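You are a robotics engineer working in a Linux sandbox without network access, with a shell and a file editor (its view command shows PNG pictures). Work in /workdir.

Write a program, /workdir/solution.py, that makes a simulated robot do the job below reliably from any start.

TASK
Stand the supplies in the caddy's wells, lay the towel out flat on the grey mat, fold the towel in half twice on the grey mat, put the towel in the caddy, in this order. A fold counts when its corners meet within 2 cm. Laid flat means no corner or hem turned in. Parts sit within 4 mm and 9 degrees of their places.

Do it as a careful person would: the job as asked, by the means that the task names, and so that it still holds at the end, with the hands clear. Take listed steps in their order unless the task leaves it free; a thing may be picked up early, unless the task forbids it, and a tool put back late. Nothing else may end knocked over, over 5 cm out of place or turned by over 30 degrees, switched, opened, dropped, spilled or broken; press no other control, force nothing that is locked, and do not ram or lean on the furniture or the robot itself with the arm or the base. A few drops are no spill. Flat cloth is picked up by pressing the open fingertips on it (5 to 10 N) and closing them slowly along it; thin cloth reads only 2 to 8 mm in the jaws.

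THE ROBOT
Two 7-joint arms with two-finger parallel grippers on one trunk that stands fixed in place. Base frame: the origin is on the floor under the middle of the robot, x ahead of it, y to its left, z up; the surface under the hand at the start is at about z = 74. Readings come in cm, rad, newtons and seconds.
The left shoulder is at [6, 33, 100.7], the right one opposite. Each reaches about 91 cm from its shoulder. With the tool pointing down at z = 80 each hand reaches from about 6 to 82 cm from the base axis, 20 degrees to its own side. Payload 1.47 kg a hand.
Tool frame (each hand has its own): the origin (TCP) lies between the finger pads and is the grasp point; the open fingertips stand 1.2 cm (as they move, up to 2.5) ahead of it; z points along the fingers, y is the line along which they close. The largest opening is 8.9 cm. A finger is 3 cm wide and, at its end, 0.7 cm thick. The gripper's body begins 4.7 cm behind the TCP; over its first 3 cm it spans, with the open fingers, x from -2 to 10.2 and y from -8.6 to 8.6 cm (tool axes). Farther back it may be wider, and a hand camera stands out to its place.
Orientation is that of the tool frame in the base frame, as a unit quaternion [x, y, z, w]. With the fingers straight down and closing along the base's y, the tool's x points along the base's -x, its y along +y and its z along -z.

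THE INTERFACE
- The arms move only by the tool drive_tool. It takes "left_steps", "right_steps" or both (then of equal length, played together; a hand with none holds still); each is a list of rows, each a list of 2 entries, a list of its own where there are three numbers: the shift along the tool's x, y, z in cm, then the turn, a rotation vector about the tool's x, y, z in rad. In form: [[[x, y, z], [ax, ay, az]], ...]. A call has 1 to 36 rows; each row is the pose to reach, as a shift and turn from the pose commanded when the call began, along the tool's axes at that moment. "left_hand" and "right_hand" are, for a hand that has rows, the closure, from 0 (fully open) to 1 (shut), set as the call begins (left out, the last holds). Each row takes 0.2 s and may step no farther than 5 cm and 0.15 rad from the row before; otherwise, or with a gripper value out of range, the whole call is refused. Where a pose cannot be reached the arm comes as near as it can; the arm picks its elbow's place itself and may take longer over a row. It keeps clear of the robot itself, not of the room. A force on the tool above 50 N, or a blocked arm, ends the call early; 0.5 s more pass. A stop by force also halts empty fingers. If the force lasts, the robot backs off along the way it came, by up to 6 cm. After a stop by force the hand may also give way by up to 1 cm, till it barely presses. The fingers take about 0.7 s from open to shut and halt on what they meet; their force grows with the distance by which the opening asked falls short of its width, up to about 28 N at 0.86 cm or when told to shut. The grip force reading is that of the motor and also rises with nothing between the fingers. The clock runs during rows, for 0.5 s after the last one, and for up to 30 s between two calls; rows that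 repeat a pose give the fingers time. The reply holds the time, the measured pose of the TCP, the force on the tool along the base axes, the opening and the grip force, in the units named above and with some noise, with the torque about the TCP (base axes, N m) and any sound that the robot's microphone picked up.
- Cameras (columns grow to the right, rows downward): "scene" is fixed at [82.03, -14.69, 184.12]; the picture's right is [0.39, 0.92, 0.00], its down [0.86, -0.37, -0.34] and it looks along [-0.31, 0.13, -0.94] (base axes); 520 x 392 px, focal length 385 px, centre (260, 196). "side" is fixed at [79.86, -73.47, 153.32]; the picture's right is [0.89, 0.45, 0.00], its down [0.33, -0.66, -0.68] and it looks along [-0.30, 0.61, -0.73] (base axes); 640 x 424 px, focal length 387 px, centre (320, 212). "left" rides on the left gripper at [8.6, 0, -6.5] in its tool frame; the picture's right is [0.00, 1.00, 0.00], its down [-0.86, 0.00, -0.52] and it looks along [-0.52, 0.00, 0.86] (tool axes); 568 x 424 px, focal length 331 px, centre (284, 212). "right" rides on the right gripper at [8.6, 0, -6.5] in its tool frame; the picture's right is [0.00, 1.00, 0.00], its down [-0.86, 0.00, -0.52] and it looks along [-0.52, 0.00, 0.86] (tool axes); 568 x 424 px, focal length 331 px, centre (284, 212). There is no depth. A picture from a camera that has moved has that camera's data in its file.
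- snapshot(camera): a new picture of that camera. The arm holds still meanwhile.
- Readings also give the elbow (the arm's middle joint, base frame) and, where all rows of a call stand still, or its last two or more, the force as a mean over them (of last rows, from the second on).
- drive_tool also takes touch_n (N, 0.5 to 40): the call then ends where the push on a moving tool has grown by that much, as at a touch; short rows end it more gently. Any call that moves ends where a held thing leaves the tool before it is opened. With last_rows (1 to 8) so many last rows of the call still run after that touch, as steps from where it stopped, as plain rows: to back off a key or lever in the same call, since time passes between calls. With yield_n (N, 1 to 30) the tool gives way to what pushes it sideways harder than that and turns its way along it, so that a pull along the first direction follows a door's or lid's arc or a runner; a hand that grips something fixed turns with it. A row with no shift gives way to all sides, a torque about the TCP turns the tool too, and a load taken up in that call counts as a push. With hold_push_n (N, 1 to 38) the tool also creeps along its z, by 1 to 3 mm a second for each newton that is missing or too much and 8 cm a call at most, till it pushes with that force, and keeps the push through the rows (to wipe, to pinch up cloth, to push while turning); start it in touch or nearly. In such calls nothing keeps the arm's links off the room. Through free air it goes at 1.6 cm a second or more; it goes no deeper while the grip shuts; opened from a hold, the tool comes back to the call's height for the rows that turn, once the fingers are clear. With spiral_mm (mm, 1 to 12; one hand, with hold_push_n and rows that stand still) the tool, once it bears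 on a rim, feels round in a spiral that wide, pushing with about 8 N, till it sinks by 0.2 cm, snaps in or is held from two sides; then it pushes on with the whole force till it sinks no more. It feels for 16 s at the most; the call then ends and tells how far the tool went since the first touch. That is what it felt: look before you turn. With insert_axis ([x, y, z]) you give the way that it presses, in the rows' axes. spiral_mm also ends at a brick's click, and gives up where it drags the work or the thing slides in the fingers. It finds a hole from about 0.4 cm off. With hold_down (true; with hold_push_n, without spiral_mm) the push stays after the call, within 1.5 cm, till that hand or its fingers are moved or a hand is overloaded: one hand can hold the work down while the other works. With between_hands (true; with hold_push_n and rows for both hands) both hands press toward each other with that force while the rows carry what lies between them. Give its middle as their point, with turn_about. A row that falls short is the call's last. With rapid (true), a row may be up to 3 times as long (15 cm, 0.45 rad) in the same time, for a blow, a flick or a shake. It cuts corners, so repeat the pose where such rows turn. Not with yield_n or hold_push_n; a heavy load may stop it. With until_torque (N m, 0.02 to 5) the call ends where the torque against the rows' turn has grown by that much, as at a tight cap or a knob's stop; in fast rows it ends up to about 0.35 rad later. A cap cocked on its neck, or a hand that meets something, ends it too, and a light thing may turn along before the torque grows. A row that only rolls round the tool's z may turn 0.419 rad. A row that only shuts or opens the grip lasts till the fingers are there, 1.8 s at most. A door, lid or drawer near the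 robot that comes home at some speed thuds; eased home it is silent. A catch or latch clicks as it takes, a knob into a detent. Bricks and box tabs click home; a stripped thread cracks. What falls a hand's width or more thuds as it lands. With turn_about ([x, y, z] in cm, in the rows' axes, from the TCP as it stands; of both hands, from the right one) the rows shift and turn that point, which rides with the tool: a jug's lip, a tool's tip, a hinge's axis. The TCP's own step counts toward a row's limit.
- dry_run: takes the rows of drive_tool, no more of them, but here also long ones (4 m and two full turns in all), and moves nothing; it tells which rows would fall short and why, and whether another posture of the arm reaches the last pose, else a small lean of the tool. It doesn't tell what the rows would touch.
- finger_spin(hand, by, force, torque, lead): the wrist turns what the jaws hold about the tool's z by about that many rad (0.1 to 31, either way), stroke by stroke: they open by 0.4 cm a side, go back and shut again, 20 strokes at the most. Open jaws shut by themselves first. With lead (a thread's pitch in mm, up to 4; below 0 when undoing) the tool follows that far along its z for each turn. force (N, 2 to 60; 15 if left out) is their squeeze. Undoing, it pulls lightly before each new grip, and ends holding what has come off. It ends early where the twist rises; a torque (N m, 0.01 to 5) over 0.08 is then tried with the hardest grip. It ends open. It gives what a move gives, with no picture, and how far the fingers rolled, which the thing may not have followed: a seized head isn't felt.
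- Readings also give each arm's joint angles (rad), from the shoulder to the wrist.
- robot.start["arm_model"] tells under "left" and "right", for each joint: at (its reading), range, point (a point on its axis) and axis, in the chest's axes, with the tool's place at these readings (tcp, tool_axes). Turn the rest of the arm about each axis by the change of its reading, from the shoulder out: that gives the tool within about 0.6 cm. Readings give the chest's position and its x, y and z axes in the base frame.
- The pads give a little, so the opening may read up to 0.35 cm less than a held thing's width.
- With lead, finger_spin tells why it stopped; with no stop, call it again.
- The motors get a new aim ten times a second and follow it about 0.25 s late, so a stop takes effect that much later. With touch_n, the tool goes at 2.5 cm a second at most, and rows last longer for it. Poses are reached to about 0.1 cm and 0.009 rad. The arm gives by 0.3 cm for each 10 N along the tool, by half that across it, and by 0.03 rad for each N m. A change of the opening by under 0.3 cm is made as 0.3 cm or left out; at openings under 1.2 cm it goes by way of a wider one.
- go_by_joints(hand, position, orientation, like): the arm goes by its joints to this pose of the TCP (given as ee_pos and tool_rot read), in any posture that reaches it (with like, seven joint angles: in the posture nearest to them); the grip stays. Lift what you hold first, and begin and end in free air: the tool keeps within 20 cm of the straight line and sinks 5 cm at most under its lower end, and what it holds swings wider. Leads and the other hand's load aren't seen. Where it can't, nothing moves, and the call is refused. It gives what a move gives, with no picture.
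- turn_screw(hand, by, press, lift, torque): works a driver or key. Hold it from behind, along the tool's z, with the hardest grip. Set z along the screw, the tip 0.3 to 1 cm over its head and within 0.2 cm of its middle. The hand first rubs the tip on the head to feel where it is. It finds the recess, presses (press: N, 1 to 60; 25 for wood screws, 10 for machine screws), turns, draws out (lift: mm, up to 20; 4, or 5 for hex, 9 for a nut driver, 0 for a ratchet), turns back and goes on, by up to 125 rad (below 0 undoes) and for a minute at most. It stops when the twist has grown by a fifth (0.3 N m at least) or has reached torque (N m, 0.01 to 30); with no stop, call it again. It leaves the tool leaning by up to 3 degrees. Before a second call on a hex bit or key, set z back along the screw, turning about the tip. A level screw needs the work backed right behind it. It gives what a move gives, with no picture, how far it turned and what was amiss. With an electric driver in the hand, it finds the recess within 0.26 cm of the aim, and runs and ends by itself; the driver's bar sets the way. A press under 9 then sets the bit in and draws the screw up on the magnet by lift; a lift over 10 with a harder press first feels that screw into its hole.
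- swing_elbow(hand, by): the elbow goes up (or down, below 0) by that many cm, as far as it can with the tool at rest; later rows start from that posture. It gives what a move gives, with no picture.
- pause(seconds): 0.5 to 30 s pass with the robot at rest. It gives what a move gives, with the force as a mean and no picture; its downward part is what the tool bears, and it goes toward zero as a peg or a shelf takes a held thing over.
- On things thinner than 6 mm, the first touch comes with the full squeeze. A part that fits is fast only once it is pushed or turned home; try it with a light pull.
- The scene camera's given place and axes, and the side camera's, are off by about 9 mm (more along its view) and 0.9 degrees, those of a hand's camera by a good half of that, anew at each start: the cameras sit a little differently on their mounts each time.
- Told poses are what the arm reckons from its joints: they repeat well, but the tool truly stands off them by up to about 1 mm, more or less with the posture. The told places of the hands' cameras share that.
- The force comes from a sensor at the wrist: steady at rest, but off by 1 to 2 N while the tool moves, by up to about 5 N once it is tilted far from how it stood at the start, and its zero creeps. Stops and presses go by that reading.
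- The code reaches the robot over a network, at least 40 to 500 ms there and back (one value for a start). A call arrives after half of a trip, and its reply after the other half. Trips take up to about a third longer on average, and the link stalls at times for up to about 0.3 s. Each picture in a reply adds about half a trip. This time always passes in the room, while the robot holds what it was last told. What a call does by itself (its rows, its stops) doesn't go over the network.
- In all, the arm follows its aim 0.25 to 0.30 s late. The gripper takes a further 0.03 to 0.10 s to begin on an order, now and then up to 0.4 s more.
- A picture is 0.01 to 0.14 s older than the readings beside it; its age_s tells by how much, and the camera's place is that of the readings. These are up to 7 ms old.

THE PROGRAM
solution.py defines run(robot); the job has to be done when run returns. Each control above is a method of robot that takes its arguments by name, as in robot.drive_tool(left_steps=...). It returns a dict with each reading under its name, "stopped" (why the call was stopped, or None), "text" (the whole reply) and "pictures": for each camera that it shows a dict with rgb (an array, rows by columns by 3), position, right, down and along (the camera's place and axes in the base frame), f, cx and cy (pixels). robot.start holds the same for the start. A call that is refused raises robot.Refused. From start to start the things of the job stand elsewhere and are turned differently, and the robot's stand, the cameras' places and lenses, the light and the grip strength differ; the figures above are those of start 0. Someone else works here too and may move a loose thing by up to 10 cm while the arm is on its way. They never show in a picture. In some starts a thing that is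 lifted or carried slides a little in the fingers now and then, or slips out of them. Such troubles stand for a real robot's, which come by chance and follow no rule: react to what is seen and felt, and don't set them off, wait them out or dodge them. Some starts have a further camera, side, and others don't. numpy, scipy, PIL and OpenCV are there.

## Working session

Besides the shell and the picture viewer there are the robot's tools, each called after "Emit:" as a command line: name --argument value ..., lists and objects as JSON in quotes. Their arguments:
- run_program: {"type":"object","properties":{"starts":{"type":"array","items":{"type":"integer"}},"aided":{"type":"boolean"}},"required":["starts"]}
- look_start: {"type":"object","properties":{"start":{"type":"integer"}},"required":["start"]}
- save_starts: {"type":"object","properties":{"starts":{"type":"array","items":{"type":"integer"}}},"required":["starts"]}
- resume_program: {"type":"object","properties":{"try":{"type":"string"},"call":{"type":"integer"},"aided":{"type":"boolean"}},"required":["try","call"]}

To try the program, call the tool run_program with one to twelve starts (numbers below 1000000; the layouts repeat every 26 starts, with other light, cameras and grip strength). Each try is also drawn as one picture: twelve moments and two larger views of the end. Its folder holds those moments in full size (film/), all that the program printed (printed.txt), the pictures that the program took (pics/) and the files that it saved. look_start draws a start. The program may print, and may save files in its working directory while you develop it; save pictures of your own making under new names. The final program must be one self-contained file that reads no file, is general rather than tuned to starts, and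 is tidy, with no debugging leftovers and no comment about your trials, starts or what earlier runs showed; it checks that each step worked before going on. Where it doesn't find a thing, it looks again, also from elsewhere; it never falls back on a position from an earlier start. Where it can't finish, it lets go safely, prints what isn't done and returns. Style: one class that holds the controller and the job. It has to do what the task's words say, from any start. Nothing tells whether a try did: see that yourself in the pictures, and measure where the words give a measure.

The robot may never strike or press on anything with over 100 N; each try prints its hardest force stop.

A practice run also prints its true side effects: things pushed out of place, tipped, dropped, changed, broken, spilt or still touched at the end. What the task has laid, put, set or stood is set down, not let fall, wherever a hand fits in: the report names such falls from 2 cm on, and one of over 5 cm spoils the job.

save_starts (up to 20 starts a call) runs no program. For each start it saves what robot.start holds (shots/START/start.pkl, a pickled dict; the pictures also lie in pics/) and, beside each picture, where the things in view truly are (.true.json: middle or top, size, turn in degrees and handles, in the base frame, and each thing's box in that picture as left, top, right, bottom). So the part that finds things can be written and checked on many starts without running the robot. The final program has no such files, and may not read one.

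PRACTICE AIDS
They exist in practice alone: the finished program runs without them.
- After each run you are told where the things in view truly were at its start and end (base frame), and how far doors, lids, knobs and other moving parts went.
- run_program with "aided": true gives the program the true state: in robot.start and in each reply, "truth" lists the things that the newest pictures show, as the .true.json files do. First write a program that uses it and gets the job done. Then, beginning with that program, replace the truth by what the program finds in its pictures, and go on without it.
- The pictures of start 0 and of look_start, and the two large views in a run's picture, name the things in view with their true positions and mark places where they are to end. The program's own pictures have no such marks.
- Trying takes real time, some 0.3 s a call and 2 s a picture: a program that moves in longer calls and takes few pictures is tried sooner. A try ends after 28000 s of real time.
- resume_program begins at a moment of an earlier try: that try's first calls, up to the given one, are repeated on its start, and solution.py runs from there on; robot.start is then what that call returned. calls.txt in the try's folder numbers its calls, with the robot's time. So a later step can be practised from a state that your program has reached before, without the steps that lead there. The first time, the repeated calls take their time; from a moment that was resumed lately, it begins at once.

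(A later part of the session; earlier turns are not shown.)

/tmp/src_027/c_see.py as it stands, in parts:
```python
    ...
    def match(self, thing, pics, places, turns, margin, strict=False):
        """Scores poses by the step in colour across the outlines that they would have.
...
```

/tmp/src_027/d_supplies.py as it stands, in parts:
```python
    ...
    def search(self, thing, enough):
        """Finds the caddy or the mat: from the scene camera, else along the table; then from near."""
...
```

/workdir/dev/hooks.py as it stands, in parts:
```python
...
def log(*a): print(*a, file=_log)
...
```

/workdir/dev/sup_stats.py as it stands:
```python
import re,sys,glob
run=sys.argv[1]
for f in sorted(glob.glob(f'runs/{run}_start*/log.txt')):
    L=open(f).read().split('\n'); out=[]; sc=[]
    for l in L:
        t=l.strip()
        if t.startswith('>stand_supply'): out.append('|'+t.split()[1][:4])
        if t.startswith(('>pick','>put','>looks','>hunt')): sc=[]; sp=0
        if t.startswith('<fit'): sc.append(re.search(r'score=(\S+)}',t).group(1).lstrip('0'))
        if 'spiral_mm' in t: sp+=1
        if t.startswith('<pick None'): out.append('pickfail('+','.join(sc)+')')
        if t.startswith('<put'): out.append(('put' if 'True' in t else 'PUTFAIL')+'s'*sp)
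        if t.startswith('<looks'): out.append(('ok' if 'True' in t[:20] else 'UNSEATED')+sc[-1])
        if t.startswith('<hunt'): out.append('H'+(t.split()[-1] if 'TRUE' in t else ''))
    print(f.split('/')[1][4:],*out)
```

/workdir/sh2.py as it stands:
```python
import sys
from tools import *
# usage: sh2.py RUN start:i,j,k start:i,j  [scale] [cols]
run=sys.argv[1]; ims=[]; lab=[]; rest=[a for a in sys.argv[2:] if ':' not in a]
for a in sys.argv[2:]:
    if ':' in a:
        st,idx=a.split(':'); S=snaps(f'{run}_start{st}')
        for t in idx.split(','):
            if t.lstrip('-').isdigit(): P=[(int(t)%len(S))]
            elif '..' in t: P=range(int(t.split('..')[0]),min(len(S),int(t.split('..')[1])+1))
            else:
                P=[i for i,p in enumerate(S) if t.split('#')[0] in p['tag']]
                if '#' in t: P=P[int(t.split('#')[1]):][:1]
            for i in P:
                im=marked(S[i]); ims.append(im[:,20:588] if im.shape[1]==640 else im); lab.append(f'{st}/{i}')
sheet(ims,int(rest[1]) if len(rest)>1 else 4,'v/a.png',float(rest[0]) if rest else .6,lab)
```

```bash
cd /workdir; f=runs/028_start124/log.txt; c(){ sed -n "$1p" $f | sed 's/  */ /g; s/wall=[0-9]*//' | cut -c1-200; echo ...; }; c 536,557; c 606,629; c 878,896; c 1038,1057; c 1180,1200; grep BED $f
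```

```text
 drive l n=2 t=399 o=None>0.23 [ 44.31 -35.26 36.03 1.57 0.33 -0.57] F [-0.3 -1.8 -0.6] q [ 1. 0.6 0.1 1. -0.1 0.8 -0.5] 
 drive r n=2 t=399 o=None>0.4 [ 44.24 -71.6 35.97 1.57 -0. 0. ] F [ 0.2 0.6 -0.4] q [-0.8 0.3 0. 1.2 -0. 1.6 0.8] 
 drive l n=2 t=400 o=None>0.23 [ 44.17 -35.27 36. 1.56 0.32 -0.57] F [-0.1 -4.9 -0.3] q [ 1. 0.6 0.1 1. -0.1 0.9 -0.5] 
 drive r n=2 t=400 o=None>0.4 [ 44.22 -72.64 36.08 1.57 0. 0. ] F [ 0.1 4.3 -0.4] q [-0.8 0.3 0. 1.2 -0. 1.6 0.8] 
 <stretch 36.96
 drive l n=9 t=402 o=None>0.23 [ 58.5 -35. 33.99 1.57 0.61 -0.79] F [-0.5 -1.6 -0.5] q [ 0.9 0.8 0.1 1.1 -0.1 0.3 -0.6] 
 drive r n=9 t=402 o=None>0.4 [ 58.21 -71.58 34.05 1.57 0.13 -0.1 ] F [ 0.2 0.6 -0.1] q [-0.7 0.6 0.1 0.9 -0.1 1.5 1. ] 
 drive l n=18 t=406 o=None>0.23 [ 27.58 -35.2 1.29 1.57 0.02 -0.04] F [ 1.1 -1.2 3.3] q [ 1.2 1.1 0.1 0.9 -0.1 1.1 -0.3] 
 drive r n=18 t=406 o=None>0.4 [ 27.25 -71.55 1.05 1.57 0. -0.01] F [ 0.4 0.9 -0.1] q [-1.1 0.2 -0. 2.4 0. 0.5 0.5] 
 drive l n=2 t=408 o=3.50>3.44 [ 27.55 -35.09 0.98 1.57 0.02 -0.04] F [ 0. -0.5 -0.6] q [ 1.2 1.1 0.1 0.9 -0.1 1.1 -0.3] 
 drive r n=2 t=408 o=3.50>3.49 [ 27.3 -71.53 1.06 1.57 0.01 -0.01] F [0.3 0. 0. ] q [-1.1 0.2 0. 2.4 0. 0.5 0.5] 
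 drive l n=10 t=411 o=None>3.44 [ 23.58 -35.06 1.02 1.57 0.02 -0.04] F [-0.1 -0.4 -0.2] q [ 0.8 1.3 1.1 1. -1.1 1.3 0.1] 
 drive r n=10 t=411 o=None>3.49 [ 22.31 -71.55 0.96 1.57 0.01 -0. ] F [ 0.3 -0.3 0.2] q [-0.7 0.2 -0.5 2.4 0.2 0.5 0.2] 
SHORT {'left': array([ 22.55, -35.07, 10.96, 1.57, 0.02, -0.04]), 'right': array([ 22.3 , -71.52, 10.91, 1.57, 0.01, -0.01])} ['left hand out of reach, approached as far as the arm can: row 4 (row 4: 
 <lay True
 drive l n=7 t=413 o=None>3.44 [ 23.52 -35.03 15.49 1.57 0.03 -0.07] F [ 0.1 -0.2 -0.3] q [ 0.8 1.4 1.8 0.9 -1.6 1.8 0.1] 
SHORT {'left': array([ 23.58, -35.06, 30. , 1.57, 0.02, -0.04])} ['left hand out of reach, approached as far as the arm can: row 4 (row 4: the arm would meet the other arm; short by 2.1 cm and 0.017 r
 drive l n=2 t=414 o=None>3.44 [ 29.57 -35.01 21.53 1.57 0.06 -0.18] F [ 0. -0.9 -0.5] q [ 0.8 1.3 1.8 0.9 -1.6 1.7 0.1] 
 drive l n=2 t=415 o=None>3.44 [ 29.39 -35.07 29.95 1.57 0.11 -0.3 ] F [-0.7 -0.9 -0.5] q [ 0.7 1.2 1.9 0.9 -1.6 1.7 0.1] 
 >go_by_joints left [25. 57. 36. 4.04 0. 0. ]
 <go_by_joints True
 drive r n=26 t=425 o=8.90>8.84 [ 40.19 -46.23 37.73 3.14 0.35 -0.2 ] F [ 0.1 -0.1 0. ] q [-0.1 -0.7 -0.1 2.3 -0.2 1.2 -0.2] 
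...
 drive r n=2 t=466 o=None>0.32 [ 44.56 -68.37 36.01 1.57 -0. -0.01] F [ 0.1 0. -0.1] q [-0.3 0.2 -0.5 1.4 0.1 1.6 0.8] 
 drive l n=2 t=467 o=None>0.36 [ 44.63 -35.08 36. 1.56 0.33 -0.57] F [-0.2 -0.9 -0.8] q [ 1.1 0.6 -0. 1.1 0. 0.8 -0.5] 
 drive r n=2 t=467 o=None>0.32 [ 44.62 -69.48 35.95 1.57 0.01 0. ] F [ 0.3 -0.1 -0.1] q [-0.4 0.2 -0.5 1.3 0.1 1.6 0.7] 
 drive l n=2 t=468 o=None>0.36 [ 44.65 -35.18 35.99 1.57 0.32 -0.57] F [-0.5 -0.4 -0.7] q [ 1.1 0.6 -0. 1. 0. 0.8 -0.5] 
 drive r n=2 t=468 o=None>0.32 [ 44.52 -70.79 36. 1.56 -0.01 0. ] F [ 0.5 -0.2 -0.2] q [-0.4 0.3 -0.5 1.2 0.1 1.6 0.7] 
 drive l n=2 t=469 o=None>0.36 [ 44.66 -35.1 35.95 1.56 0.33 -0.57] F [-0.5 -0.8 -0.8] q [ 1.1 0.6 -0. 1.1 0. 0.8 -0.5] 
 drive r n=2 t=469 o=None>0.32 [ 44.54 -71.85 35.97 1.57 0. -0. ] F [ 0.4 0.4 -0.4] q [-0.4 0.3 -0.5 1.2 0.2 1.6 0.7] 
 drive l n=2 t=470 o=None>0.36 [ 44.6 -35.26 36.01 1.56 0.33 -0.58] F [-0.7 -3.4 -0.9] q [ 1.1 0.6 -0. 1. 0. 0.8 -0.5] 
 drive r n=2 t=470 o=None>0.32 [ 44.56 -73.11 36.02 1.57 0. 0. ] F [ 0.3 2.6 -0.3] q [-0.5 0.4 -0.5 1.2 0.2 1.7 0.7] 
 <stretch 37.77
 drive l n=9 t=473 o=None>0.36 [ 58.47 -35.05 34.02 1.57 0.62 -0.8 ] F [-0.8 -1.8 -0.7] q [ 0.9 0.8 -0. 1.1 0.1 0.3 -0.7] 
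 drive r n=9 t=473 o=None>0.32 [ 58.32 -72.32 33.95 1.57 0.14 -0.1 ] F [ 0. 1.2 -0.1] q [-0.4 0.6 -0.4 0.9 0.3 1.5 0.8] 
 drive l n=18 t=477 o=None>0.0 [ 27.66 -35. 1.22 1.57 0.01 -0.04] F [ 0. -0.5 -0.5] q [ 1.3 1.1 -0. 0.9 0. 1.1 -0.3] stopped in row 18 (left hand): the held thing left the tool; the commanded pose is 
 drive r n=18 t=477 o=None>0.32 [ 27.53 -72.35 1.36 1.56 -0. -0.01] F [ 1.5 -0.2 2.1] q [-0.5 0.3 -0.6 2.3 0.3 0.6 0.3] stopped in row 18 (left hand): the held thing left the tool; the commanded pose 
 <lay False
 >drop_towel
 drive l n=2 t=478 o=3.00>3.0 [ 27.68 -34.98 1.22 1.57 0.01 -0.04] F [ 0. -0.4 -0.6] q [ 1.3 1.1 -0. 0.9 0. 1.1 -0.3] 
 drive l n=5 t=480 o=None>3.0 [ 27.72 -34.99 11.32 1.57 0.02 -0.07] F [ 0. -0.5 -0.6] q [ 1.3 0.9 0. 0.9 -0. 1.2 -0.3] 
 drive r n=2 t=482 o=3.00>3.0 [ 27.57 -72.35 1.3 1.57 -0. -0.01] F [ 0.2 0. -0.1] q [-0.5 0.3 -0.6 2.3 0.3 0.6 0.3] 
 drive r n=5 t=484 o=None>3.0 [ 27.63 -72.37 11.34 1.57 -0. -0.01] F [ 0.2 -0.4 -0.4] q [-0.4 0.1 -0.7 2.3 0. 0.8 0.5] 
 <drop_towel None
 drive l n=5 t=486 o=None>3.0 [ 27.66 -34.95 29.92 1.57 0.09 -0.29] F [-0.2 -0.5 -0.6] q [ 1.2 0.6 0. 1. -0. 1.2 -0.3] 
 >go_by_joints left [25. 57. 36. 4.04 0. 0. ]
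 <go_by_joints True
...
 drive r n=2 t=716 o=None>0.36 [ 44.56 -68.53 36.05 1.57 -0. 0. ] F [ 0.7 0.1 -0.2] q [ 1.5 -0.4 -1.9 1.3 -0.4 1.7 1.1] 
 drive l n=2 t=717 o=None>0.36 [ 44.77 -35.18 36.01 1.57 0.34 -0.57] F [-0.4 -0.6 -0.6] q [ 1.1 0.6 -0. 1. -0. 0.8 -0.5] 
 drive r n=2 t=717 o=None>0.36 [ 44.53 -69.81 35.99 1.57 -0. -0. ] F [ 0.1 0.3 -0.4] q [ 1.5 -0.4 -1.9 1.3 -0.4 1.7 1.1] 
 drive l n=2 t=718 o=None>0.36 [ 44.6 -35.14 35.99 1.56 0.32 -0.58] F [-0.2 -0.6 -0.7] q [ 1.1 0.6 -0. 1.1 0. 0.8 -0.5] 
 drive r n=2 t=718 o=None>0.36 [ 44.59 -70.91 36.05 1.57 -0. -0. ] F [ 0.3 0. -0.4] q [ 1.6 -0.5 -2. 1.2 -0.4 1.7 1.1] 
 drive l n=2 t=719 o=None>0.36 [ 44.72 -35.09 35.96 1.56 0.32 -0.58] F [-0.3 -1.6 -0.3] q [ 1.1 0.6 -0. 1.1 0. 0.8 -0.5] 
 drive r n=2 t=719 o=None>0.36 [ 44.48 -72.12 35.95 1.57 -0. -0. ] F [ 0.5 0.9 -0.4] q [ 1.6 -0.5 -2. 1.2 -0.5 1.7 1.1] 
 drive l n=2 t=720 o=None>0.0 [ 44.63 -35.14 36.04 1.57 0.33 -0.57] F [-0.2 -0.5 -0.1] q [ 1.1 0.6 -0. 1.1 0. 0.8 -0.5] stopped in row 2 (left hand): the held thing left the tool; the commanded pose i
 drive r n=2 t=720 o=None>0.36 [ 44.56 -73.46 36. 1.57 0.01 0. ] F [ 0.6 0. -0.4] q [ 1.6 -0.6 -2. 1.1 -0.5 1.7 1. ] stopped in row 2 (left hand): the held thing left the tool; the commanded pose is n
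 drive l n=2 t=721 o=None>0.0 [ 44.61 -35.14 36.06 1.57 0.33 -0.57] F [-0.5 -0.5 -0.1] q [ 1.1 0.6 -0. 1.1 0. 0.8 -0.5] 
 drive r n=2 t=721 o=None>0.36 [ 44.57 -74.55 35.94 1.57 -0. -0. ] F [ 0.5 -0.1 -0.1] q [ 1.7 -0.6 -2. 1.1 -0.5 1.8 1. ] 
 drive l n=2 t=722 o=None>0.0 [ 44.71 -35.12 35.99 1.57 0.33 -0.57] F [-0.5 -0.4 -0.4] q [ 1.1 0.6 -0. 1.1 0. 0.8 -0.5] 
 drive r n=2 t=722 o=None>0.36 [ 44.48 -75.78 36.06 1.57 -0. -0. ] F [ 0.3 0.3 -0.5] q [ 1.7 -0.6 -2. 1. -0.6 1.8 1. ] 
 drive l n=2 t=723 o=None>0.0 [ 44.66 -35.13 35.97 1.56 0.32 -0.58] F [-0.4 -0.7 -0.3] q [ 1.1 0.6 0. 1.1 0. 0.8 -0.5] 
 drive r n=2 t=723 o=None>0.36 [ 44.54 -76.92 35.98 1.56 0.01 0. ] F [ 0.5 -0.1 -0.2] q [ 1.7 -0.7 -2.1 0.9 -0.6 1.8 1. ] 
 <stretch 0
 <lay False
 >drop_towel
 drive l n=2 t=725 o=3.00>3.0 [ 44.66 -35.13 35.97 1.56 0.32 -0.58] F [-0.5 -0.7 -0.3] q [ 1.1 0.6 0. 1.1 0. 0.8 -0.5] 
...
 >lay False True
 drive l n=24 t=883 o=None>0.27 [ 37.61 -35.12 36.05 2.66 0.23 -0.49] F [ 0.2 0. -0.3] q [ 1.1 0.6 0.1 1. -0.1 1. 0.7] 
 drive r n=24 t=883 o=None>0.27 [ 37.31 -67.84 35.83 2.08 0. -0. ] F [ 0.4 0.1 -0.4] q [ 1.2 0. -2. 1.6 0. 1.5 0.2] 
 >stretch <function Job.lay.<locals>.pair at 0x7f3 42
 drive l n=2 t=884 o=None>0.27 [ 37.64 -35.15 35.94 2.66 0.23 -0.49] F [ 0. -0.8 -0.7] q [ 1.1 0.6 0.1 1. -0.1 1. 0.7] 
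 drive r n=2 t=884 o=None>0.27 [ 37.58 -67.83 36.08 2.08 0. -0. ] F [ 0.4 0. -0.7] q [ 1.2 0. -2. 1.6 0. 1.6 0.2] 
 drive l n=2 t=886 o=None>0.27 [ 37.61 -35.16 35.98 2.66 0.23 -0.49] F [ 0. -1.5 -1. ] q [ 1.1 0.6 0.1 1. -0.1 1. 0.7] 
 drive r n=2 t=886 o=None>0.27 [ 37.46 -69.04 35.98 2.09 -0. 0.01] F [ 0.3 0.4 -0.7] q [ 1.2 -0.1 -2. 1.6 -0.1 1.6 0.2] 
 drive l n=2 t=887 o=None>0.32 [ 37.52 -35.26 36.01 2.66 0.22 -0.49] F [-0.1 -3.2 -0.9] q [ 1.1 0.6 0.1 1. -0.1 1. 0.7] 
 drive r n=2 t=887 o=None>0.27 [ 37.58 -70.2 35.94 2.09 0. 0. ] F [0.3 2.4 0. ] q [ 1.3 -0.1 -2.1 1.5 -0.1 1.6 0.3] 
 <stretch 34.98
 drive l n=9 t=889 o=None>0.27 [ 26.07 -35.12 34.28 2.66 0.11 -0.34] F [ 0.4 -1.4 -0.8] q [ 1.2 0.6 0.1 1. -0.1 1.2 0.8] 
 drive r n=9 t=889 o=None>0.27 [ 23.88 -69.38 34.1 2.08 -0. -0.01] F [ 0.6 0.4 -0.2] q [ 0.2 -0.6 -1. 1.9 -0.5 1.6 0.4] 
SHORT {'left': array([ 24.11, -35.09, 34. , 2.66, 0. , 0. ]), 'right': array([ 24. , -69.38, 34. , 2.09, 0. , 0. ])} ['left hand out of reach, approached as far as the arm can: row 5 (row 5: the arm w
 <lay False
 <find_long_hem False
 >drop_towel
 drive l n=13 t=892 o=None>0.4 [ 36.7 -43.03 6.13 2.64 0.18 -0.49] F [ -7.9 -14.5 14.3] q [ 1.1 1.1 0.1 1. -0.1 0.5 0.7] 
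SHORT {'left': array([ 37.59, -41.84, 4. , 2.66, 0. , 0. ])} []
 drive l n=2 t=894 o=3.00>3.0 [ 37.6 -41.6 3.99 2.66 0.19 -0.43] F [-0.1 -0.6 -0.4] q [ 1.1 1.1 0.1 1. -0.1 0.6 0.8] 
...
 drive r n=2 t=1011 o=None>0.27 [ 37.59 -63.64 36.04 1.91 -0. 0. ] F [ 0.6 0. -0.8] q [ 1. 0.3 -2. 1.7 0.3 1.6 0.2] 
 drive l n=2 t=1012 o=None>0.61 [ 37.56 -35.2 36. 1.66 0.24 -0.49] F [-0.3 -0.7 -1.6] q [-1.5 -0.7 2.2 1. 0.7 1.1 -0.6] 
 drive r n=2 t=1012 o=None>0.27 [ 37.44 -64.86 36.02 1.9 0.01 -0. ] F [ 0.1 0.3 -0.3] q [ 1. 0.3 -2. 1.7 0.3 1.6 0.2] 
 drive l n=2 t=1013 o=None>0.61 [ 37.7 -35.1 36.04 1.66 0.23 -0.49] F [-0.2 -0.4 -1.5] q [-1.5 -0.7 2.2 1. 0.7 1.1 -0.6] 
 drive r n=2 t=1013 o=None>0.27 [ 37.51 -66.02 35.97 1.91 0. 0. ] F [ 0.4 0. -1. ] q [ 1. 0.2 -1.9 1.6 0.2 1.6 0.3] 
 drive l n=2 t=1014 o=None>0.61 [ 37.55 -35.17 35.98 1.66 0.22 -0.49] F [-0.3 -0.6 -1.1] q [-1.5 -0.7 2.2 1. 0.7 1.1 -0.6] 
 drive r n=2 t=1014 o=None>0.27 [ 37.58 -67.2 35.97 1.91 -0.01 -0. ] F [ 0.1 0.1 -0.7] q [ 0.9 0.1 -1.8 1.6 0.1 1.6 0.3] 
 drive l n=2 t=1015 o=None>0.61 [ 37.61 -35.13 36.01 1.65 0.22 -0.49] F [-0.1 -1.1 -0.9] q [-1.5 -0.7 2.2 1. 0.7 1.1 -0.6] 
 drive r n=2 t=1015 o=None>0.27 [ 37.49 -68.38 35.97 1.91 0.01 0. ] F [ 0.6 0.6 -0.6] q [ 0.9 -0. -1.7 1.6 -0. 1.6 0.4] 
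 drive l n=2 t=1016 o=None>0.61 [ 37.57 -35.16 35.93 1.66 0.23 -0.49] F [ 0.2 -2.1 -1. ] q [-1.5 -0.7 2.2 1. 0.7 1.1 -0.6] 
 drive r n=2 t=1016 o=None>0.27 [ 37.44 -69.71 35.98 1.91 -0. 0. ] F [ 0.2 1.2 -0.6] q [ 1. -0.2 -1.8 1.5 -0.2 1.6 0.5] 
 <stretch 34.48
 drive l n=9 t=1018 o=None>0.61 [ 31.2 -35.15 35.08 1.66 0.17 -0.39] F [-0.2 -0.8 -1.2] q [-1.4 -0.7 2.2 1. 0.7 1.3 -0.5] 
 drive r n=9 t=1018 o=None>0.27 [ 29.43 -69.1 34.86 1.9 0. -0.01] F [ 0.3 0.2 -0.6] q [ 0.4 -0.4 -1.1 1.8 -0.4 1.6 0.6] 
SHORT {'left': array([ 24.11, -35.09, 34. , 1.66, 0. , 0. ]), 'right': array([ 24. , -68.88, 34. , 1.91, 0. , 0. ])} ['left hand out of reach, approached as far as the arm can: row 3 (row 3: the arm w
 <lay False
 <find_long_hem False
 >drop_towel
 drive l n=12 t=1021 o=None>0.61 [ 36.95 -43. 5.93 1.65 0.19 -0.49] F [ -3.4 -13. 12.9] q [-1.6 -1.2 2.4 0.9 0.9 0.7 -0.7] 
SHORT {'left': array([ 37.59, -41.84, 4. , 1.66, 0. , 0. ])} []
 drive l n=2 t=1022 o=3.00>3.0 [ 37.63 -41.76 4.02 1.67 0.19 -0.44] F [ 0.2 -0.2 -0.8] q [-1.6 -1.2 2.4 0.9 0.9 0.7 -0.7] 
...
```

```bash
cd /workdir; python3 sh2.py 028 124:survey,find_long_hem 0.5 5
```

```text
(no output)
```

View /workdir/v/a.png

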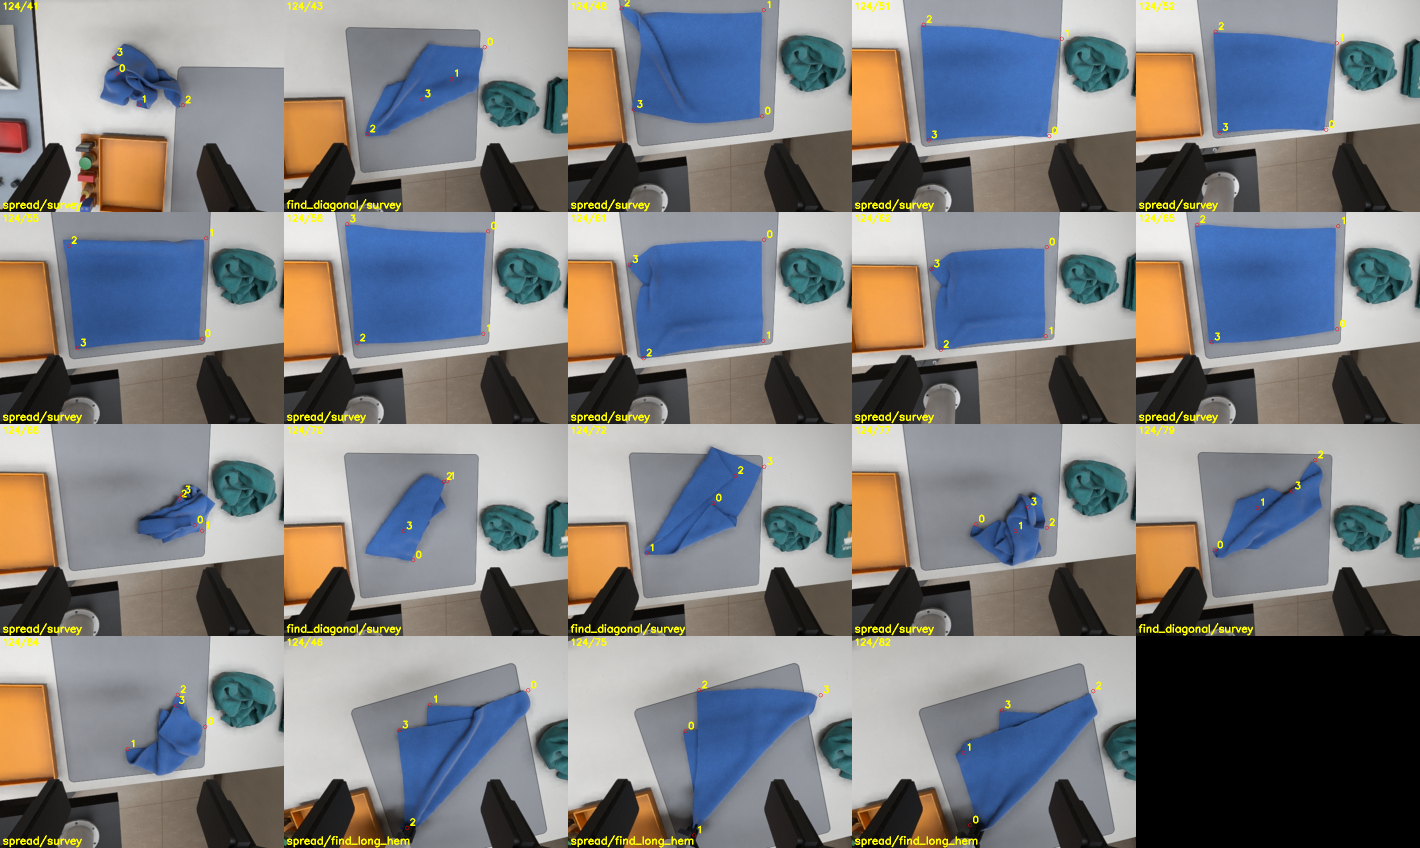

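```bash
cd /workdir; cat > dev/events.py <<'E'
import sys,glob,re
for run in sys.argv[1:]:
  for d in sorted(glob.glob(f'/workdir/runs/{run}_start*')):
    st=int(d.split('start')[1]); stack=[]; L=open(d+'/log.txt').read().split('\n'); last=None
    for i,l in enumerate(L):
        s=l.strip()
        m=re.match(r'>(\w+)(.*)',s)
        if m: stack.append(m[1]+(m[2].replace(' ','')[:9] if m[1]=='lay' else ''))
        elif re.match(r'<\w+',s) and stack: stack.pop()
        if 'spread' in stack or any('fold' in x or 'stow' in x for x in stack):
            if 'left the tool' in s or 'stopped in row' in s and 'touch' not in s:
                h=re.search(r'\((left|right) hand',s)
                if h and s.startswith('drive '+h[1][0]): print(run,st,st%26,'/'.join(stack[-2:]),re.sub(' +',' ',s.split(' q ')[0])[6:],s.split('stopped in')[1][:50])
            if s.startswith('SHORT'): print(run,st,st%26,'/'.join(stack[-2:]),re.sub(r' +|array','',s).replace('outofreach,approachedasfarasthearmcan:','')[:190])
E
python3 dev/events.py 025 026 027 028
```

```text
025 57 5 folded SHORT{'right':([52.49,-15.04,22.34,3.14,0.37,0.16])}['righthandrow1(row1:joint1atitsend(1isattheshoulder);shortby2.8cmand0.0rad)']
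025 57 5 folded SHORT{'right':([57.35,5.48,22.,3.15,0.,0.])}['righthandrow1(row1:joint1atitsend(1isattheshoulder);shortby2.5cmand0.0rad)']
025 59 7 find_diagonal/lay_long r n=25 t=679 o=None>0.0 [ 65.37 -44.94 44.35 3.93 0.28 -0.06] F [ 0.9 -0.3 -0.1]  row 6 (right hand): the held thing left the tool;
026 81 3 find_long_hem/stretch r n=2 t=172 o=None>0.0 [ 77.43 -27.57 30.05 3.31 0.3 0.03] F [0.2 0.2 0.5]  row 1 (right hand): the held thing left the tool;
026 81 3 take_corner/pinch r n=2 t=209 o=None>0.0 [ 66.18 -17.3 2.09 4.47 -0.09 0.02] F [0.1 0.1 0.3]  row 2 (right hand): the held thing left the tool;
026 81 3 take_corner/pinch r n=3 t=702 o=1.28>1.27 [ 57.94 -41.86 0.62 3.18 0.01 0.14] F [-1.2 -0.8 2.1]  row 3 (right hand): the held thing left the tool;
026 83 5 take_corner/pinch r n=2 t=192 o=0>0.29 [ 34.4 -30.05 0.38 2.34 0.08 0.07] F [ 1.1 -0.2 2.9]  row 1 (right hand): the force on the tool passed 
026 85 7 take_corner/pinch r n=2 t=115 o=None>0.0 [ 63.56 -47.26 2.07 3.9 -0.07 0.07] F [-0.5 0.5 0. ]  row 2 (right hand): the held thing left the tool;
026 95 17 spread/drop_towel r n=14 t=242 o=None>0.0 [37.46 8.97 4.21 5.33 -0. 0. ] F [0.4 0.4 0.1]  row 14 (right hand): the held thing left the tool
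027 107 3 take_corner/pinch r n=2 t=377 o=None>0.0 [ 31.81 -37.12 2.32 1.51 0.1 -0.01] F [ 0.3 -0.1 -0.4]  row 2 (right hand): the held thing left the tool;
027 113 9 take_corner/pinch l n=2 t=274 o=1.50>1.43 [33.16 -4.35 0.35 1.56 0.1 -0. ] F [-1. 0.1 2.5]  row 2 (left hand): the held thing left the tool; 
027 117 13 take_corner/pinch r n=2 t=383 o=None>0.0 [34.05 -0.86 2.14 4.75 0.1 0. ] F [-0.3 0.6 -0.5]  row 2 (right hand): the held thing left the tool;
028 108 4 spread SHORT{'left':([25.21,-25.88,30.,1.58,0.,-0.])}['lefthandrow5(row5:thearmwouldmeettheotherarm;shortby3.5cmand0.0rad)']
028 112 8 take_corner/pinch r n=3 t=595 o=1.28>1.32 [ 61. -37.34 0.66 3.1 0.01 0.15] F [-1. -1. 2.3]  row 3 (right hand): the held thing left the tool;
028 115 11 spread/layTrue l n=18 t=426 o=None>0.0 [32.82 -5.48 1.23 1.58 0.01 -0. ] F [-0.3 0.4 0.4]  row 18 (left hand): the held thing left the tool;
028 116 12 take_corner/pinch l n=2 t=544 o=1.50>1.45 [ 30.68 -26.85 0.35 1.63 0.1 -0. ] F [-1.1 0.4 2.7]  row 2 (left hand): the held thing left the tool; 
028 120 16 take_corner/pinch l n=2 t=386 o=None>0.0 [46.18 2.28 2.23 1.5 0.1 -0.01] F [-0.2 0.1 0.5]  row 2 (left hand): the held thing left the tool; 
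028 120 16 take_corner/pinch r n=2 t=410 o=1.70>1.72 [ 43.73 -32.13 0.31 4.63 0.11 -0. ] F [-1.2 0.7 2.4]  row 2 (right hand): the held thing left the tool;
028 120 16 find_diagonal/lay_long r n=25 t=714 o=None>0.0 [ 67.88 -37.56 41.77 3.92 0.36 -0.04] F [-0.4 1. 0.7]  row 7 (right hand): the held thing left the tool;
028 122 18 take_corner/pinch r n=1 t=359 o=None>0.0 [ 53.66 -43.47 2.11 3.36 -0.03 0.1 ] F [-0.5 -0.1 -0.3]  row 1 (right hand): the held thing left the tool;
028 124 20 spread/layTrue SHORT{'left':([22.55,-35.07,10.96,1.57,0.02,-0.04]),'right':([22.3,-71.52,10.91,1.57,0.01,-0.01])}['lefthandrow4(row4:thearmwouldmeettheotherarm;shortby0.9cmand0.0rad)']
028 124 20 spread SHORT{'left':([23.58,-35.06,30.,1.57,0.02,-0.04])}['lefthandrow4(row4:thearmwouldmeettheotherarm;shortby2.1cmand0.017rad)']
028 124 20 spread/layTrue l n=18 t=477 o=None>0.0 [ 27.66 -35. 1.22 1.57 0.01 -0.04] F [ 0. -0.5 -0.5]  row 18 (left hand): the held thing left the tool;
028 124 20 layTrue/stretch l n=2 t=720 o=None>0.0 [ 44.63 -35.14 36.04 1.57 0.33 -0.57] F [-0.2 -0.5 -0.1]  row 2 (left hand): the held thing left the tool; 
028 124 20 find_long_hem/layFalseTrue SHORT{'left':([24.11,-35.09,34.,2.66,0.,0.]),'right':([24.,-69.38,34.,2.09,0.,0.])}['lefthandrow5(row5:thearmwouldmeettheotherarm;shortby1.9cmand0.035rad)']
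028 124 20 spread/drop_towel SHORT{'left':([37.59,-41.84,4.,2.66,0.,0.])}[]
028 124 20 find_long_hem/layFalseTrue SHORT{'left':([24.11,-35.09,34.,1.66,0.,0.]),'right':([24.,-68.88,34.,1.91,0.,0.])}['lefthandrow3(row3:thearmwouldmeettheotherarm;shortby1.7cmand0.017rad)']
028 124 20 spread/drop_towel SHORT{'left':([37.59,-41.84,4.,1.66,0.,0.])}[]
028 127 23 spread/layTrue l n=19 t=416 o=None>0.0 [ 38.43 -10.35 1.06 1.57 0. -0. ] F [-0.3 -0.1 -0.1]  row 19 (left hand): the held thing left the tool;
028 128 24 find_long_hem/stretch l n=2 t=704 o=None>0.0 [84.87 15.4 30.07 2.06 0.64 -0.14] F [-0.6 -0.3 0.5]  row 1 (left hand): the held thing left the tool; 
028 129 25 take_corner/hover SHORT{'left':([33.75,-38.79,8.2,2.68,0.35,-0.29])}['lefthandrow4(row4:thearmwouldmeettheotherarm;shortby0.9cmand0.0rad)']
028 129 25 take_corner/hover SHORT{'left':([33.75,-38.79,8.2,2.68,0.35,-0.29])}['lefthandrow4(row4:thearmwouldmeettheotherarm;shortby1.9cmand0.0rad)']
028 143 13 take_corner/pinch r n=2 t=604 o=1.50>1.52 [33.02 -1.83 0.36 4.65 0.1 -0. ] F [-0.7 -0.3 1.9]  row 2 (right hand): the held thing left the tool;
028 143 13 take_corner/pinch r n=2 t=611 o=None>0.0 [32.68 -1.98 2.14 4.65 0.1 -0.01] F [-0.3 0. 0. ]  row 2 (right hand): the held thing left the tool;
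```

```bash
cd /workdir; python3 dev/sup_stats.py 028; grep -E "^ ?[<>](stand_supply|hunt|pick|put|looks_seated)|^  ?[<>](hunt|pick|put|looks_seated)|stopped|SHORT" runs/028_start129/log.txt | sed 's/  */ /g' | cut -c1-210 | head -70
```

```text
start108 |spar puts ok.93 |cell put ok.67 |rece puts ok.75 |grea puts ok.69 |shaf puts ok.81
start112 |spar put ok.86 |cell put ok.66 |rece puts ok.65 |grea put ok.82 |shaf puts ok.82
start115 |spar put ok.84 |cell puts ok.66 |rece put ok1.01 |grea put ok.81 |shaf put ok.78
start116 |spar put put H0 puts ok1.01 |cell put ok.73 |rece put ok.74 |grea pickfail(.86,.43) H0 put ok.76 |shaf puts ok.81
start119 |spar puts ok.87 |cell put UNSEATED.41 H0 |rece H0 puts ok.68 |grea put ok.79 |shaf puts ok.82
start120 |spar put ok.89 |cell put ok.66 |rece put ok.71 |grea puts ok.80 |shaf puts ok.83
start122 |spar put ok.84 |cell puts ok.72 |rece put ok.64 |grea pickfail(.87,.44) H0 put ok.82 |shaf puts ok.67
start124 |spar put ok.96 |cell put ok.68 |rece put ok.73 |grea puts ok.78 |shaf put ok.77
start127 |spar put ok.88 |cell put ok.67 |rece put ok.68 |grea put ok.79 |shaf puts ok.69
start128 |spar put ok1.00 |cell put ok.72 |rece puts ok.64 |grea puts ok.81 |shaf puts ok.77
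start129 |spar put ok.99 |cell puts ok.68 |rece pickfail(.84,.42) H0 PUTFAIL H90 put H90 put H0 PUTFAIL H90 PUTFAIL H90 put H0 put ok.66 |grea put ok.71 |shaf put ok.69
start143 |spar put ok.99 |cell put ok.66 |rece puts ok.72 |grea put ok.78 |shaf puts ok.84
>stand_supply spares case
 >pick spares case
 <pick {hand=right grip=[66.74 -1.23 2.2 3.17 0. 0. ] width=2.20 xy=None lean=0.00 yaw=4.71 place=[-0. 0. -0.15] turn=(yaw-0 z[ 0. 0. -1.]) cost=0.52} TRUE [66.7, -1.2, 76.3] 2.0 0
 >put spares case {hand=right grip=[66.74 -1.23 2.2 3.17 0. 0. ] width=2.20 xy=None lean=0.00 yaw=4.71 place=[-0. 0. -0.15] turn=(yaw-0 z[ 0. 0. -1.]) cost=0.52}
 drive r n=18 t=86 o=None>2.21 [ 44.61 -10.8 3.22 4.72 0. -0. ] F [-0.1 -0.2 0.4] q [-0.3 0.3 0.8 2.3 -0.3 0.6 -0.8] touch_n stopped in row 16 (right hand): the force on the tool changed by as much as was asked
 <put True TRUE [44.6, -10.7, 76.7] 90.0 0
 >looks_seated spares case right
 <looks_seated True TRUE [44.6, -10.7, 76.7] 90.0 0
<stand_supply None TRUE [44.6, -10.7, 76.7] 90.0 0
>stand_supply cell tester
 >pick cell tester
 <pick {hand=right grip=[33.22 -1.49 3. 3.27 0. 0. ] width=1.30 xy=None lean=0.00 yaw=4.71 place=[-0. -0. -0.12] turn=(yaw0 z[ 0. 0. -1.]) cost=0.28} TRUE [33.1, -1.5, 77.2] -173.0 0
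 >put cell tester {hand=right grip=[33.22 -1.49 3. 3.27 0. 0. ] width=1.30 xy=None lean=0.00 yaw=4.71 place=[-0. -0. -0.12] turn=(yaw0 z[ 0. 0. -1.]) cost=0.28}
 drive r n=19 t=118 o=None>1.29 [ 54.55 -10.86 5.18 4.72 -0. 0. ] F [ 0. -0.2 0.5] q [-0.4 0.6 0.9 1.9 -0.6 0.9 -0.7] touch_n stopped in row 14 (right hand): the force on the tool changed by as much as was aske
 drive r n=3 t=122 o=None>1.29 [ 54.61 -10.85 3.38 4.72 -0. 0.01] F [-0.4 0.1 0.9] q [-0.4 0.6 0.9 1.9 -0.6 0.9 -0.7] hold_push_n insert_axis spiral_mm stopped in row 3 (right hand): it sank and bears again, or
 <put True TRUE [54.6, -11.0, 77.6] -90.0 0
 >looks_seated cell tester right
 <looks_seated True TRUE [54.6, -11.0, 77.6] -90.0 0
<stand_supply None TRUE [54.6, -11.0, 77.6] -90.0 0
>stand_supply receiver battery
 >pick receiver battery
 <pick None TRUE [54.1, -3.2, 76.8] 15.0 0
 >hunt receiver battery
 <hunt None TRUE [54.1, -3.2, 76.8] 15.0 0
 >pick receiver battery
 <pick {hand=right grip=[54.06 -3.38 2.7 4.97 -0. 0. ] width=3.00 xy=None lean=0.00 yaw=9.42 place=[ 0. 0. -0.03] turn=(yaw-180 z[ 0. 0. -1.]) cost=0.32} TRUE [54.1, -3.3, 76.8] 15.0 0
 >put receiver battery {hand=right grip=[54.06 -3.38 2.7 4.97 -0. 0. ] width=3.00 xy=None lean=0.00 yaw=9.42 place=[ 0. 0. -0.03] turn=(yaw-180 z[ 0. 0. -1.]) cost=0.32}
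 drive r n=21 t=189 o=None>0.0 [ 35.52 -10.74 13.18 3.23 0.01 -0. ] F [ 0. -0.4 0.2] q [-1.2 0.7 1.9 2.5 -0.7 1.1 1.1] stopped in row 18 (right hand): the held thing left the tool; the commanded pose is now the
 <put False TRUE [37.2, -1.9, 75.5] 23.0 90
 >hunt receiver battery
 <hunt None TRUE [37.2, -1.9, 75.5] 23.0 90
 >pick receiver battery
 <pick {hand=right grip=[37.17 -1.91 0.84 1.97 0. 0. ] width=3.00 xy=[ 44.55 -25.09 0. ] lean=0.00 yaw=4.71 place=[ 0. -0. -0.64] turn=(yaw-180 z[-1. -0. -0.]) cost=4.50} TRUE [37.1, -1.9, 75.5] 23.0 90
 >put receiver battery {hand=right grip=[37.17 -1.91 0.84 1.97 0. 0. ] width=3.00 xy=[ 44.55 -25.09 0. ] lean=0.00 yaw=4.71 place=[ 0. -0. -0.64] turn=(yaw-180 z[-1. -0. -0.]) cost=4.50}
 drive r n=18 t=247 o=None>3.0 [ 44.61 -25.12 1.23 4.71 0. 0. ] F [ 0. -0.2 0.4] q [-1.3 1. 1.5 2.4 -1.2 1.1 -0.5] touch_n stopped in row 18 (right hand): the force on the tool changed by as much as was asked; 
 <put True TRUE [44.6, -25.0, 75.9] 180.0 90
 >hunt receiver battery
 <hunt None TRUE [44.6, -25.0, 75.9] 180.0 90
 >pick receiver battery
 <pick {hand=right grip=[ 44.59 -24.5 2. 4.68 0.03 1.05] width=3.00 xy=[ 44.49 -26.92 0. ] lean=-0.52 yaw=1.57 place=[-0.44 0. -0.35] turn=(yaw180 z[-0.5 0. -0.87]) cost=2.03} TRUE [44.6, -25.0, 75.9] 180.0 90
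 >put receiver battery {hand=right grip=[ 44.59 -24.5 2. 4.68 0.03 1.05] width=3.00 xy=[ 44.49 -26.92 0. ] lean=-0.52 yaw=1.57 place=[-0.44 0. -0.35] turn=(yaw180 z[-0.5 0. -0.87]) cost=2.03}
 drive r n=18 t=312 o=None>3.0 [ 44.55 -27.1 2.63 1.57 0. 0.52] F [ 0.6 -0.3 0.6] q [-1.2 0.3 1.1 2.5 0.4 0.6 1.1] touch_n stopped in row 18 (right hand): the force on the tool changed by as much as was asked; 
 <put True TRUE [44.5, -26.9, 77.2] 0.0 0
 >hunt receiver battery
 <hunt None TRUE [44.5, -26.9, 77.2] 0.0 0
 >pick receiver battery
 <pick {hand=left grip=[ 44.5 -26.85 3.16 1.54 -0. -0.04] width=3.00 xy=None lean=0.04 yaw=7.85 place=[-0.03 0. 0.07] turn=(yaw-0 z[ 0.04 0. -1. ]) cost=0.26} TRUE [44.6, -27.0, 77.2] -1.0 0
 >put receiver battery {hand=left grip=[ 44.5 -26.85 3.16 1.54 -0. -0.04] width=3.00 xy=None lean=0.04 yaw=7.85 place=[-0.03 0. 0.07] turn=(yaw-0 z[ 0.04 0. -1. ]) cost=0.26}
 drive l n=12 t=450 o=None>0.0 [ 42.83 -24.23 13.4 1.56 0.02 -0.08] F [ 0. 0. -0.3] q [ 0.5 0.9 0.8 1.2 -0.6 1.2 -0.3] stopped in row 5 (left hand): the held thing left the tool; the commanded pose is now the m
 <put False TRUE [45.4, -27.7, 75.9] -61.0 90
 >hunt receiver battery
 <hunt None TRUE [45.4, -27.7, 75.9] -61.0 90
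 >pick receiver battery
 <pick {hand=right grip=[ 45.61 -28.31 2. 1.96 0.4 -0.97] width=3.00 xy=[ 44.45 -26.91 0. ] lean=-0.52 yaw=1.57 place=[-0.42 0. -0.36] turn=(yaw90 z[-0.5 0. -0.87]) cost=2.02} TRUE [45.5, -27.7, 75.9] -153.0 90
 >put receiver battery {hand=right grip=[ 45.61 -28.31 2. 1.96 0.4 -0.97] width=3.00 xy=[ 44.45 -26.91 0. ] lean=-0.52 yaw=1.57 place=[-0.42 0. -0.36] turn=(yaw90 z[-0.5 0. -0.87]) cost=2.02}
 drive r n=20 t=503 o=None>0.0 [ 45.61 -28.2 12.78 1.93 0.37 -0.88] F [-0.6 -0.1 0.4] q [-1. -1.1 1.6 2.5 0.2 0.8 1.6] stopped in row 5 (right hand): the held thing left the tool; the commanded pose is now the 
 <put False TRUE [45.5, -27.7, 75.9] -2.0 90
 >hunt receiver battery
 <hunt None TRUE [45.5, -27.7, 75.9] -2.0 90
 >pick receiver battery
 <pick {hand=right grip=[ 45.8 -28.31 2. 1.97 0.41 -0.97] width=3.00 xy=[ 44.46 -26.91 0. ] lean=-0.52 yaw=1.57 place=[-0.4 0. -0.37] turn=(yaw90 z[-0.5 -0. -0.87]) cost=2.02} TRUE [45.6, -27.7, 75.9] 46.0 90
 >put receiver battery {hand=right grip=[ 45.8 -28.31 2. 1.97 0.41 -0.97] width=3.00 xy=[ 44.46 -26.91 0. ] lean=-0.52 yaw=1.57 place=[-0.4 0. -0.37] turn=(yaw90 z[-0.5 -0. -0.87]) cost=2.02}
 drive r n=18 t=563 o=None>3.0 [ 44.44 -27.05 2.71 1.57 -0. 0.52] F [ 0.6 -0.5 0.5] q [-0.5 0.2 0.4 2.5 0.7 0.7 0.9] touch_n stopped in row 17 (right hand): the force on the tool changed by as much as was asked
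 <put True TRUE [44.4, -26.9, 77.2] -90.0 0
 >hunt receiver battery
 <hunt None TRUE [44.4, -26.9, 77.2] -90.0 0
 >pick receiver battery
 <pick {hand=right grip=[ 44.39 -26.99 3.1 3.15 0. 0. ] width=3.00 xy=None lean=0.00 yaw=9.42 place=[ 0. 0. -0.01] turn=(yaw0 z[ 0. 0. -1.]) cost=0.12} TRUE [44.4, -26.9, 77.2] -92.0 0
 >put receiver battery {hand=right grip=[ 44.39 -26.99 3.1 3.15 0. 0. ] width=3.00 xy=None lean=0.00 yaw=9.42 place=[ 0. 0. -0.01] turn=(yaw0 z[ 0. 0. -1.]) cost=0.12}
 drive r n=18 t=622 o=None>3.0 [ 34.65 -10.93 3.08 3.14 0. -0. ] F [ 0.3 -0.2 0.5] q [-0.5 -0. 1.2 2.6 0.1 0.5 0.6] touch_n stopped in row 18 (right hand): the force on the tool changed by as much as was asked;
```

```bash
cd /workdir; grep -n "take_corner False" runs/028_start143/log.txt; n=$(grep -n "take_corner False" runs/028_start143/log.txt | head -1 | cut -d: -f1); sed -n "$((n-48)),$((n+2))p" runs/028_start143/log.txt | sed 's/  */ /g; s/wall=[0-9]*//' | cut -c1-170
```

```text
542: <take_corner False
603: <take_corner False
1038:  <take_corner False
1061:   <take_corner False
 [-14.64 -19.94]
 [ 16.56 -17.28]
 [ 13.67 19.9 ]]}
 >take_corner right [36.99 -2.56] [1. 0.06] [-0.06 1. ]
 >hover right [37.09 -0.95 7.54 4.77 0.1 0.01] 3.40
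 >go_by_joints right [37.09 -0.95 23.54 4.77 0.1 0.01]
 <go_by_joints True
 drive r n=7 t=357 o=3.40>3.36 [37.16 -0.99 7.7 4.78 0.1 0.01] F [ 0.2 0.1 -0.5] q [ 0.7 0.1 0.2 2.4 -0.1 0.6 -0.7] 
 <hover True
 >spot_corner right [36.99 -2.56] [-0.66 -0.75] 4.00 1
 SNAP 49 right take_corner/spot_corner  [-14.8 19.7 0.3 16.7 16.8 0.3 12.8 -20.2 1. -12.3 -19.2 0.3] 0.89
 <spot_corner [36.94 -3.08]
 >pinch right [37.74 -1.43 0.54 4.77 0.1 0.01] 3.40 None
 drive r n=4 t=360 o=3.40>3.36 [37.71 -1.48 1. 4.77 0.1 0.01] F [0.3 0.1 0.1] q [ 0.7 0.2 0.1 2.4 -0.2 0.4 -0.6] touch_n 
 drive r n=5 t=362 o=None>3.4 [37.79 -1.39 0.51 4.77 0.1 0.02] F [-1.4 -1.7 7.1] q [ 0.7 0.3 0.1 2.4 -0.2 0.4 -0.6] hold_push_n 
 drive r n=2 t=363 o=1.70>1.72 [37.77 -1.31 0.49 4.77 0.1 0.02] F [-2.5 -1.1 6.7] q [ 0.7 0.3 0.1 2.4 -0.2 0.4 -0.6] hold_push_n 
 drive r n=2 t=369 o=0.00>0.0 [37.86 -1.29 0.32 4.78 0.11 0.02] F [-1.2 -0.3 6.4] q [ 0.7 0.3 0.1 2.4 -0.2 0.4 -0.6] hold_push_n 
 drive r n=2 t=370 o=None>0.0 [37.46 -1.62 2.15 4.77 0.1 -0. ] F [-0.2 0. -0.1] q [ 0.7 0.2 0.1 2.4 -0.2 0.5 -0.6] 
 <pinch False
 drive r n=2 t=372 o=3.40>3.4 [37.52 -1.61 2.05 4.77 0.1 -0. ] F [ 0. 0.1 -0.3] q [ 0.7 0.2 0.1 2.4 -0.2 0.5 -0.6] 
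 >hover right [37.64 -1.43 7.57 4.77 0.1 0.01] 4.00
 drive r n=6 t=373 o=4.00>4.0 [37.64 -1.44 7.64 4.77 0.1 0. ] F [-0.3 0.2 -0.1] q [ 0.6 0.1 0.2 2.4 -0.1 0.6 -0.7] 
 <hover True
 >spot_corner right [36.94 -3.08] [-0.66 -0.75] 4.00 1
 SNAP 50 right take_corner/spot_corner  [-14.9 19.6 0.3 16.7 16.8 0.3 12.8 -20.2 1. -11.8 -19.4 0.3] 0.88
 <spot_corner [37.46 -3.25]
 >pinch right [38.86 -1.56 0.57 4.77 0.1 0.01] 4.00 None
 drive r n=4 t=377 o=4.00>4.0 [38.81 -1.49 1.04 4.78 0.1 0. ] F [ 0.2 0. -0.5] q [ 0.6 0.3 0.1 2.4 -0.2 0.4 -0.7] touch_n 
 drive r n=5 t=378 o=None>4.04 [38.91 -1.44 0.45 4.78 0.1 0.01] F [-1. -1.4 6.8] q [ 0.6 0.3 0.1 2.4 -0.2 0.4 -0.7] hold_push_n 
 drive r n=2 t=380 o=2.00>1.8 [38.82 -1.37 0.47 4.78 0.1 0.01] F [-1.9 -0.5 6.4] q [ 0.6 0.3 0.1 2.4 -0.2 0.4 -0.7] hold_push_n 
 drive r n=2 t=381 o=0.00>0.0 [38.91 -1.41 0.33 4.78 0.11 0.01] F [-1.3 -0.7 6.1] q [ 0.6 0.3 0.1 2.4 -0.3 0.4 -0.6] hold_push_n 
 drive r n=2 t=382 o=None>0.0 [38.61 -1.64 2.22 4.77 0.09 0. ] F [ 0. 0.1 -0.6] q [ 0.6 0.2 0.1 2.4 -0.2 0.5 -0.7] 
 <pinch False
 drive r n=2 t=384 o=3.40>3.4 [38.62 -1.66 2.2 4.77 0.09 0. ] F [-0.1 0. -0.3] q [ 0.6 0.2 0.1 2.4 -0.2 0.5 -0.7] 
 >hover right [38.75 -1.57 7.6 4.77 0.1 0.01] 4.60
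 drive r n=6 t=386 o=4.60>4.6 [38.79 -1.57 7.6 4.77 0.1 0.01] F [0. 0.1 0.1] q [ 0.6 0.1 0.2 2.4 -0.1 0.6 -0.7] 
 <hover True
 >spot_corner right [37.46 -3.25] [-0.66 -0.75] 4.00 1
 SNAP 51 right take_corner/spot_corner  [-14.9 19.4 0.3 16.7 16.9 0.3 12.8 -20.2 1. -11.3 -19.4 0.3] 0.88
 <spot_corner [37.91 -3.32]
 >pinch right [39.91 -1.6 0.6 4.77 0.1 0.01] 4.60 None
 drive r n=4 t=389 o=4.60>4.6 [39.87 -1.65 1.06 4.78 0.1 0.01] F [-0.1 0. 0. ] q [ 0.6 0.3 0.1 2.3 -0.2 0.5 -0.7] touch_n 
 drive r n=5 t=391 o=None>4.64 [40. -1.52 0.47 4.78 0.09 0.01] F [-1.5 -2.3 7. ] q [ 0.6 0.3 0.1 2.3 -0.2 0.4 -0.7] hold_push_n 
 drive r n=2 t=392 o=2.30>2.28 [39.95 -1.39 0.52 4.78 0.1 0.01] F [-2.6 -0.1 7. ] q [ 0.6 0.3 0.1 2.3 -0.2 0.4 -0.7] hold_push_n 
 drive r n=2 t=398 o=0.00>0.0 [40. -1.46 0.33 4.78 0.1 0.01] F [-1.9 -1.1 6. ] q [ 0.6 0.3 0.1 2.3 -0.2 0.4 -0.7] hold_push_n 
 drive r n=2 t=399 o=None>0.0 [39.69 -1.75 2.27 4.77 0.1 0. ] F [-0.4 0.4 -0.3] q [ 0.6 0.2 0.2 2.4 -0.2 0.5 -0.7] 
 <pinch False
 drive r n=2 t=400 o=3.40>3.4 [39.69 -1.73 2.29 4.77 0.1 0. ] F [-0.1 0.4 -0.5] q [ 0.6 0.2 0.2 2.4 -0.2 0.5 -0.7] 
 <take_corner False
 >drop_towel
 <drop_towel None
```

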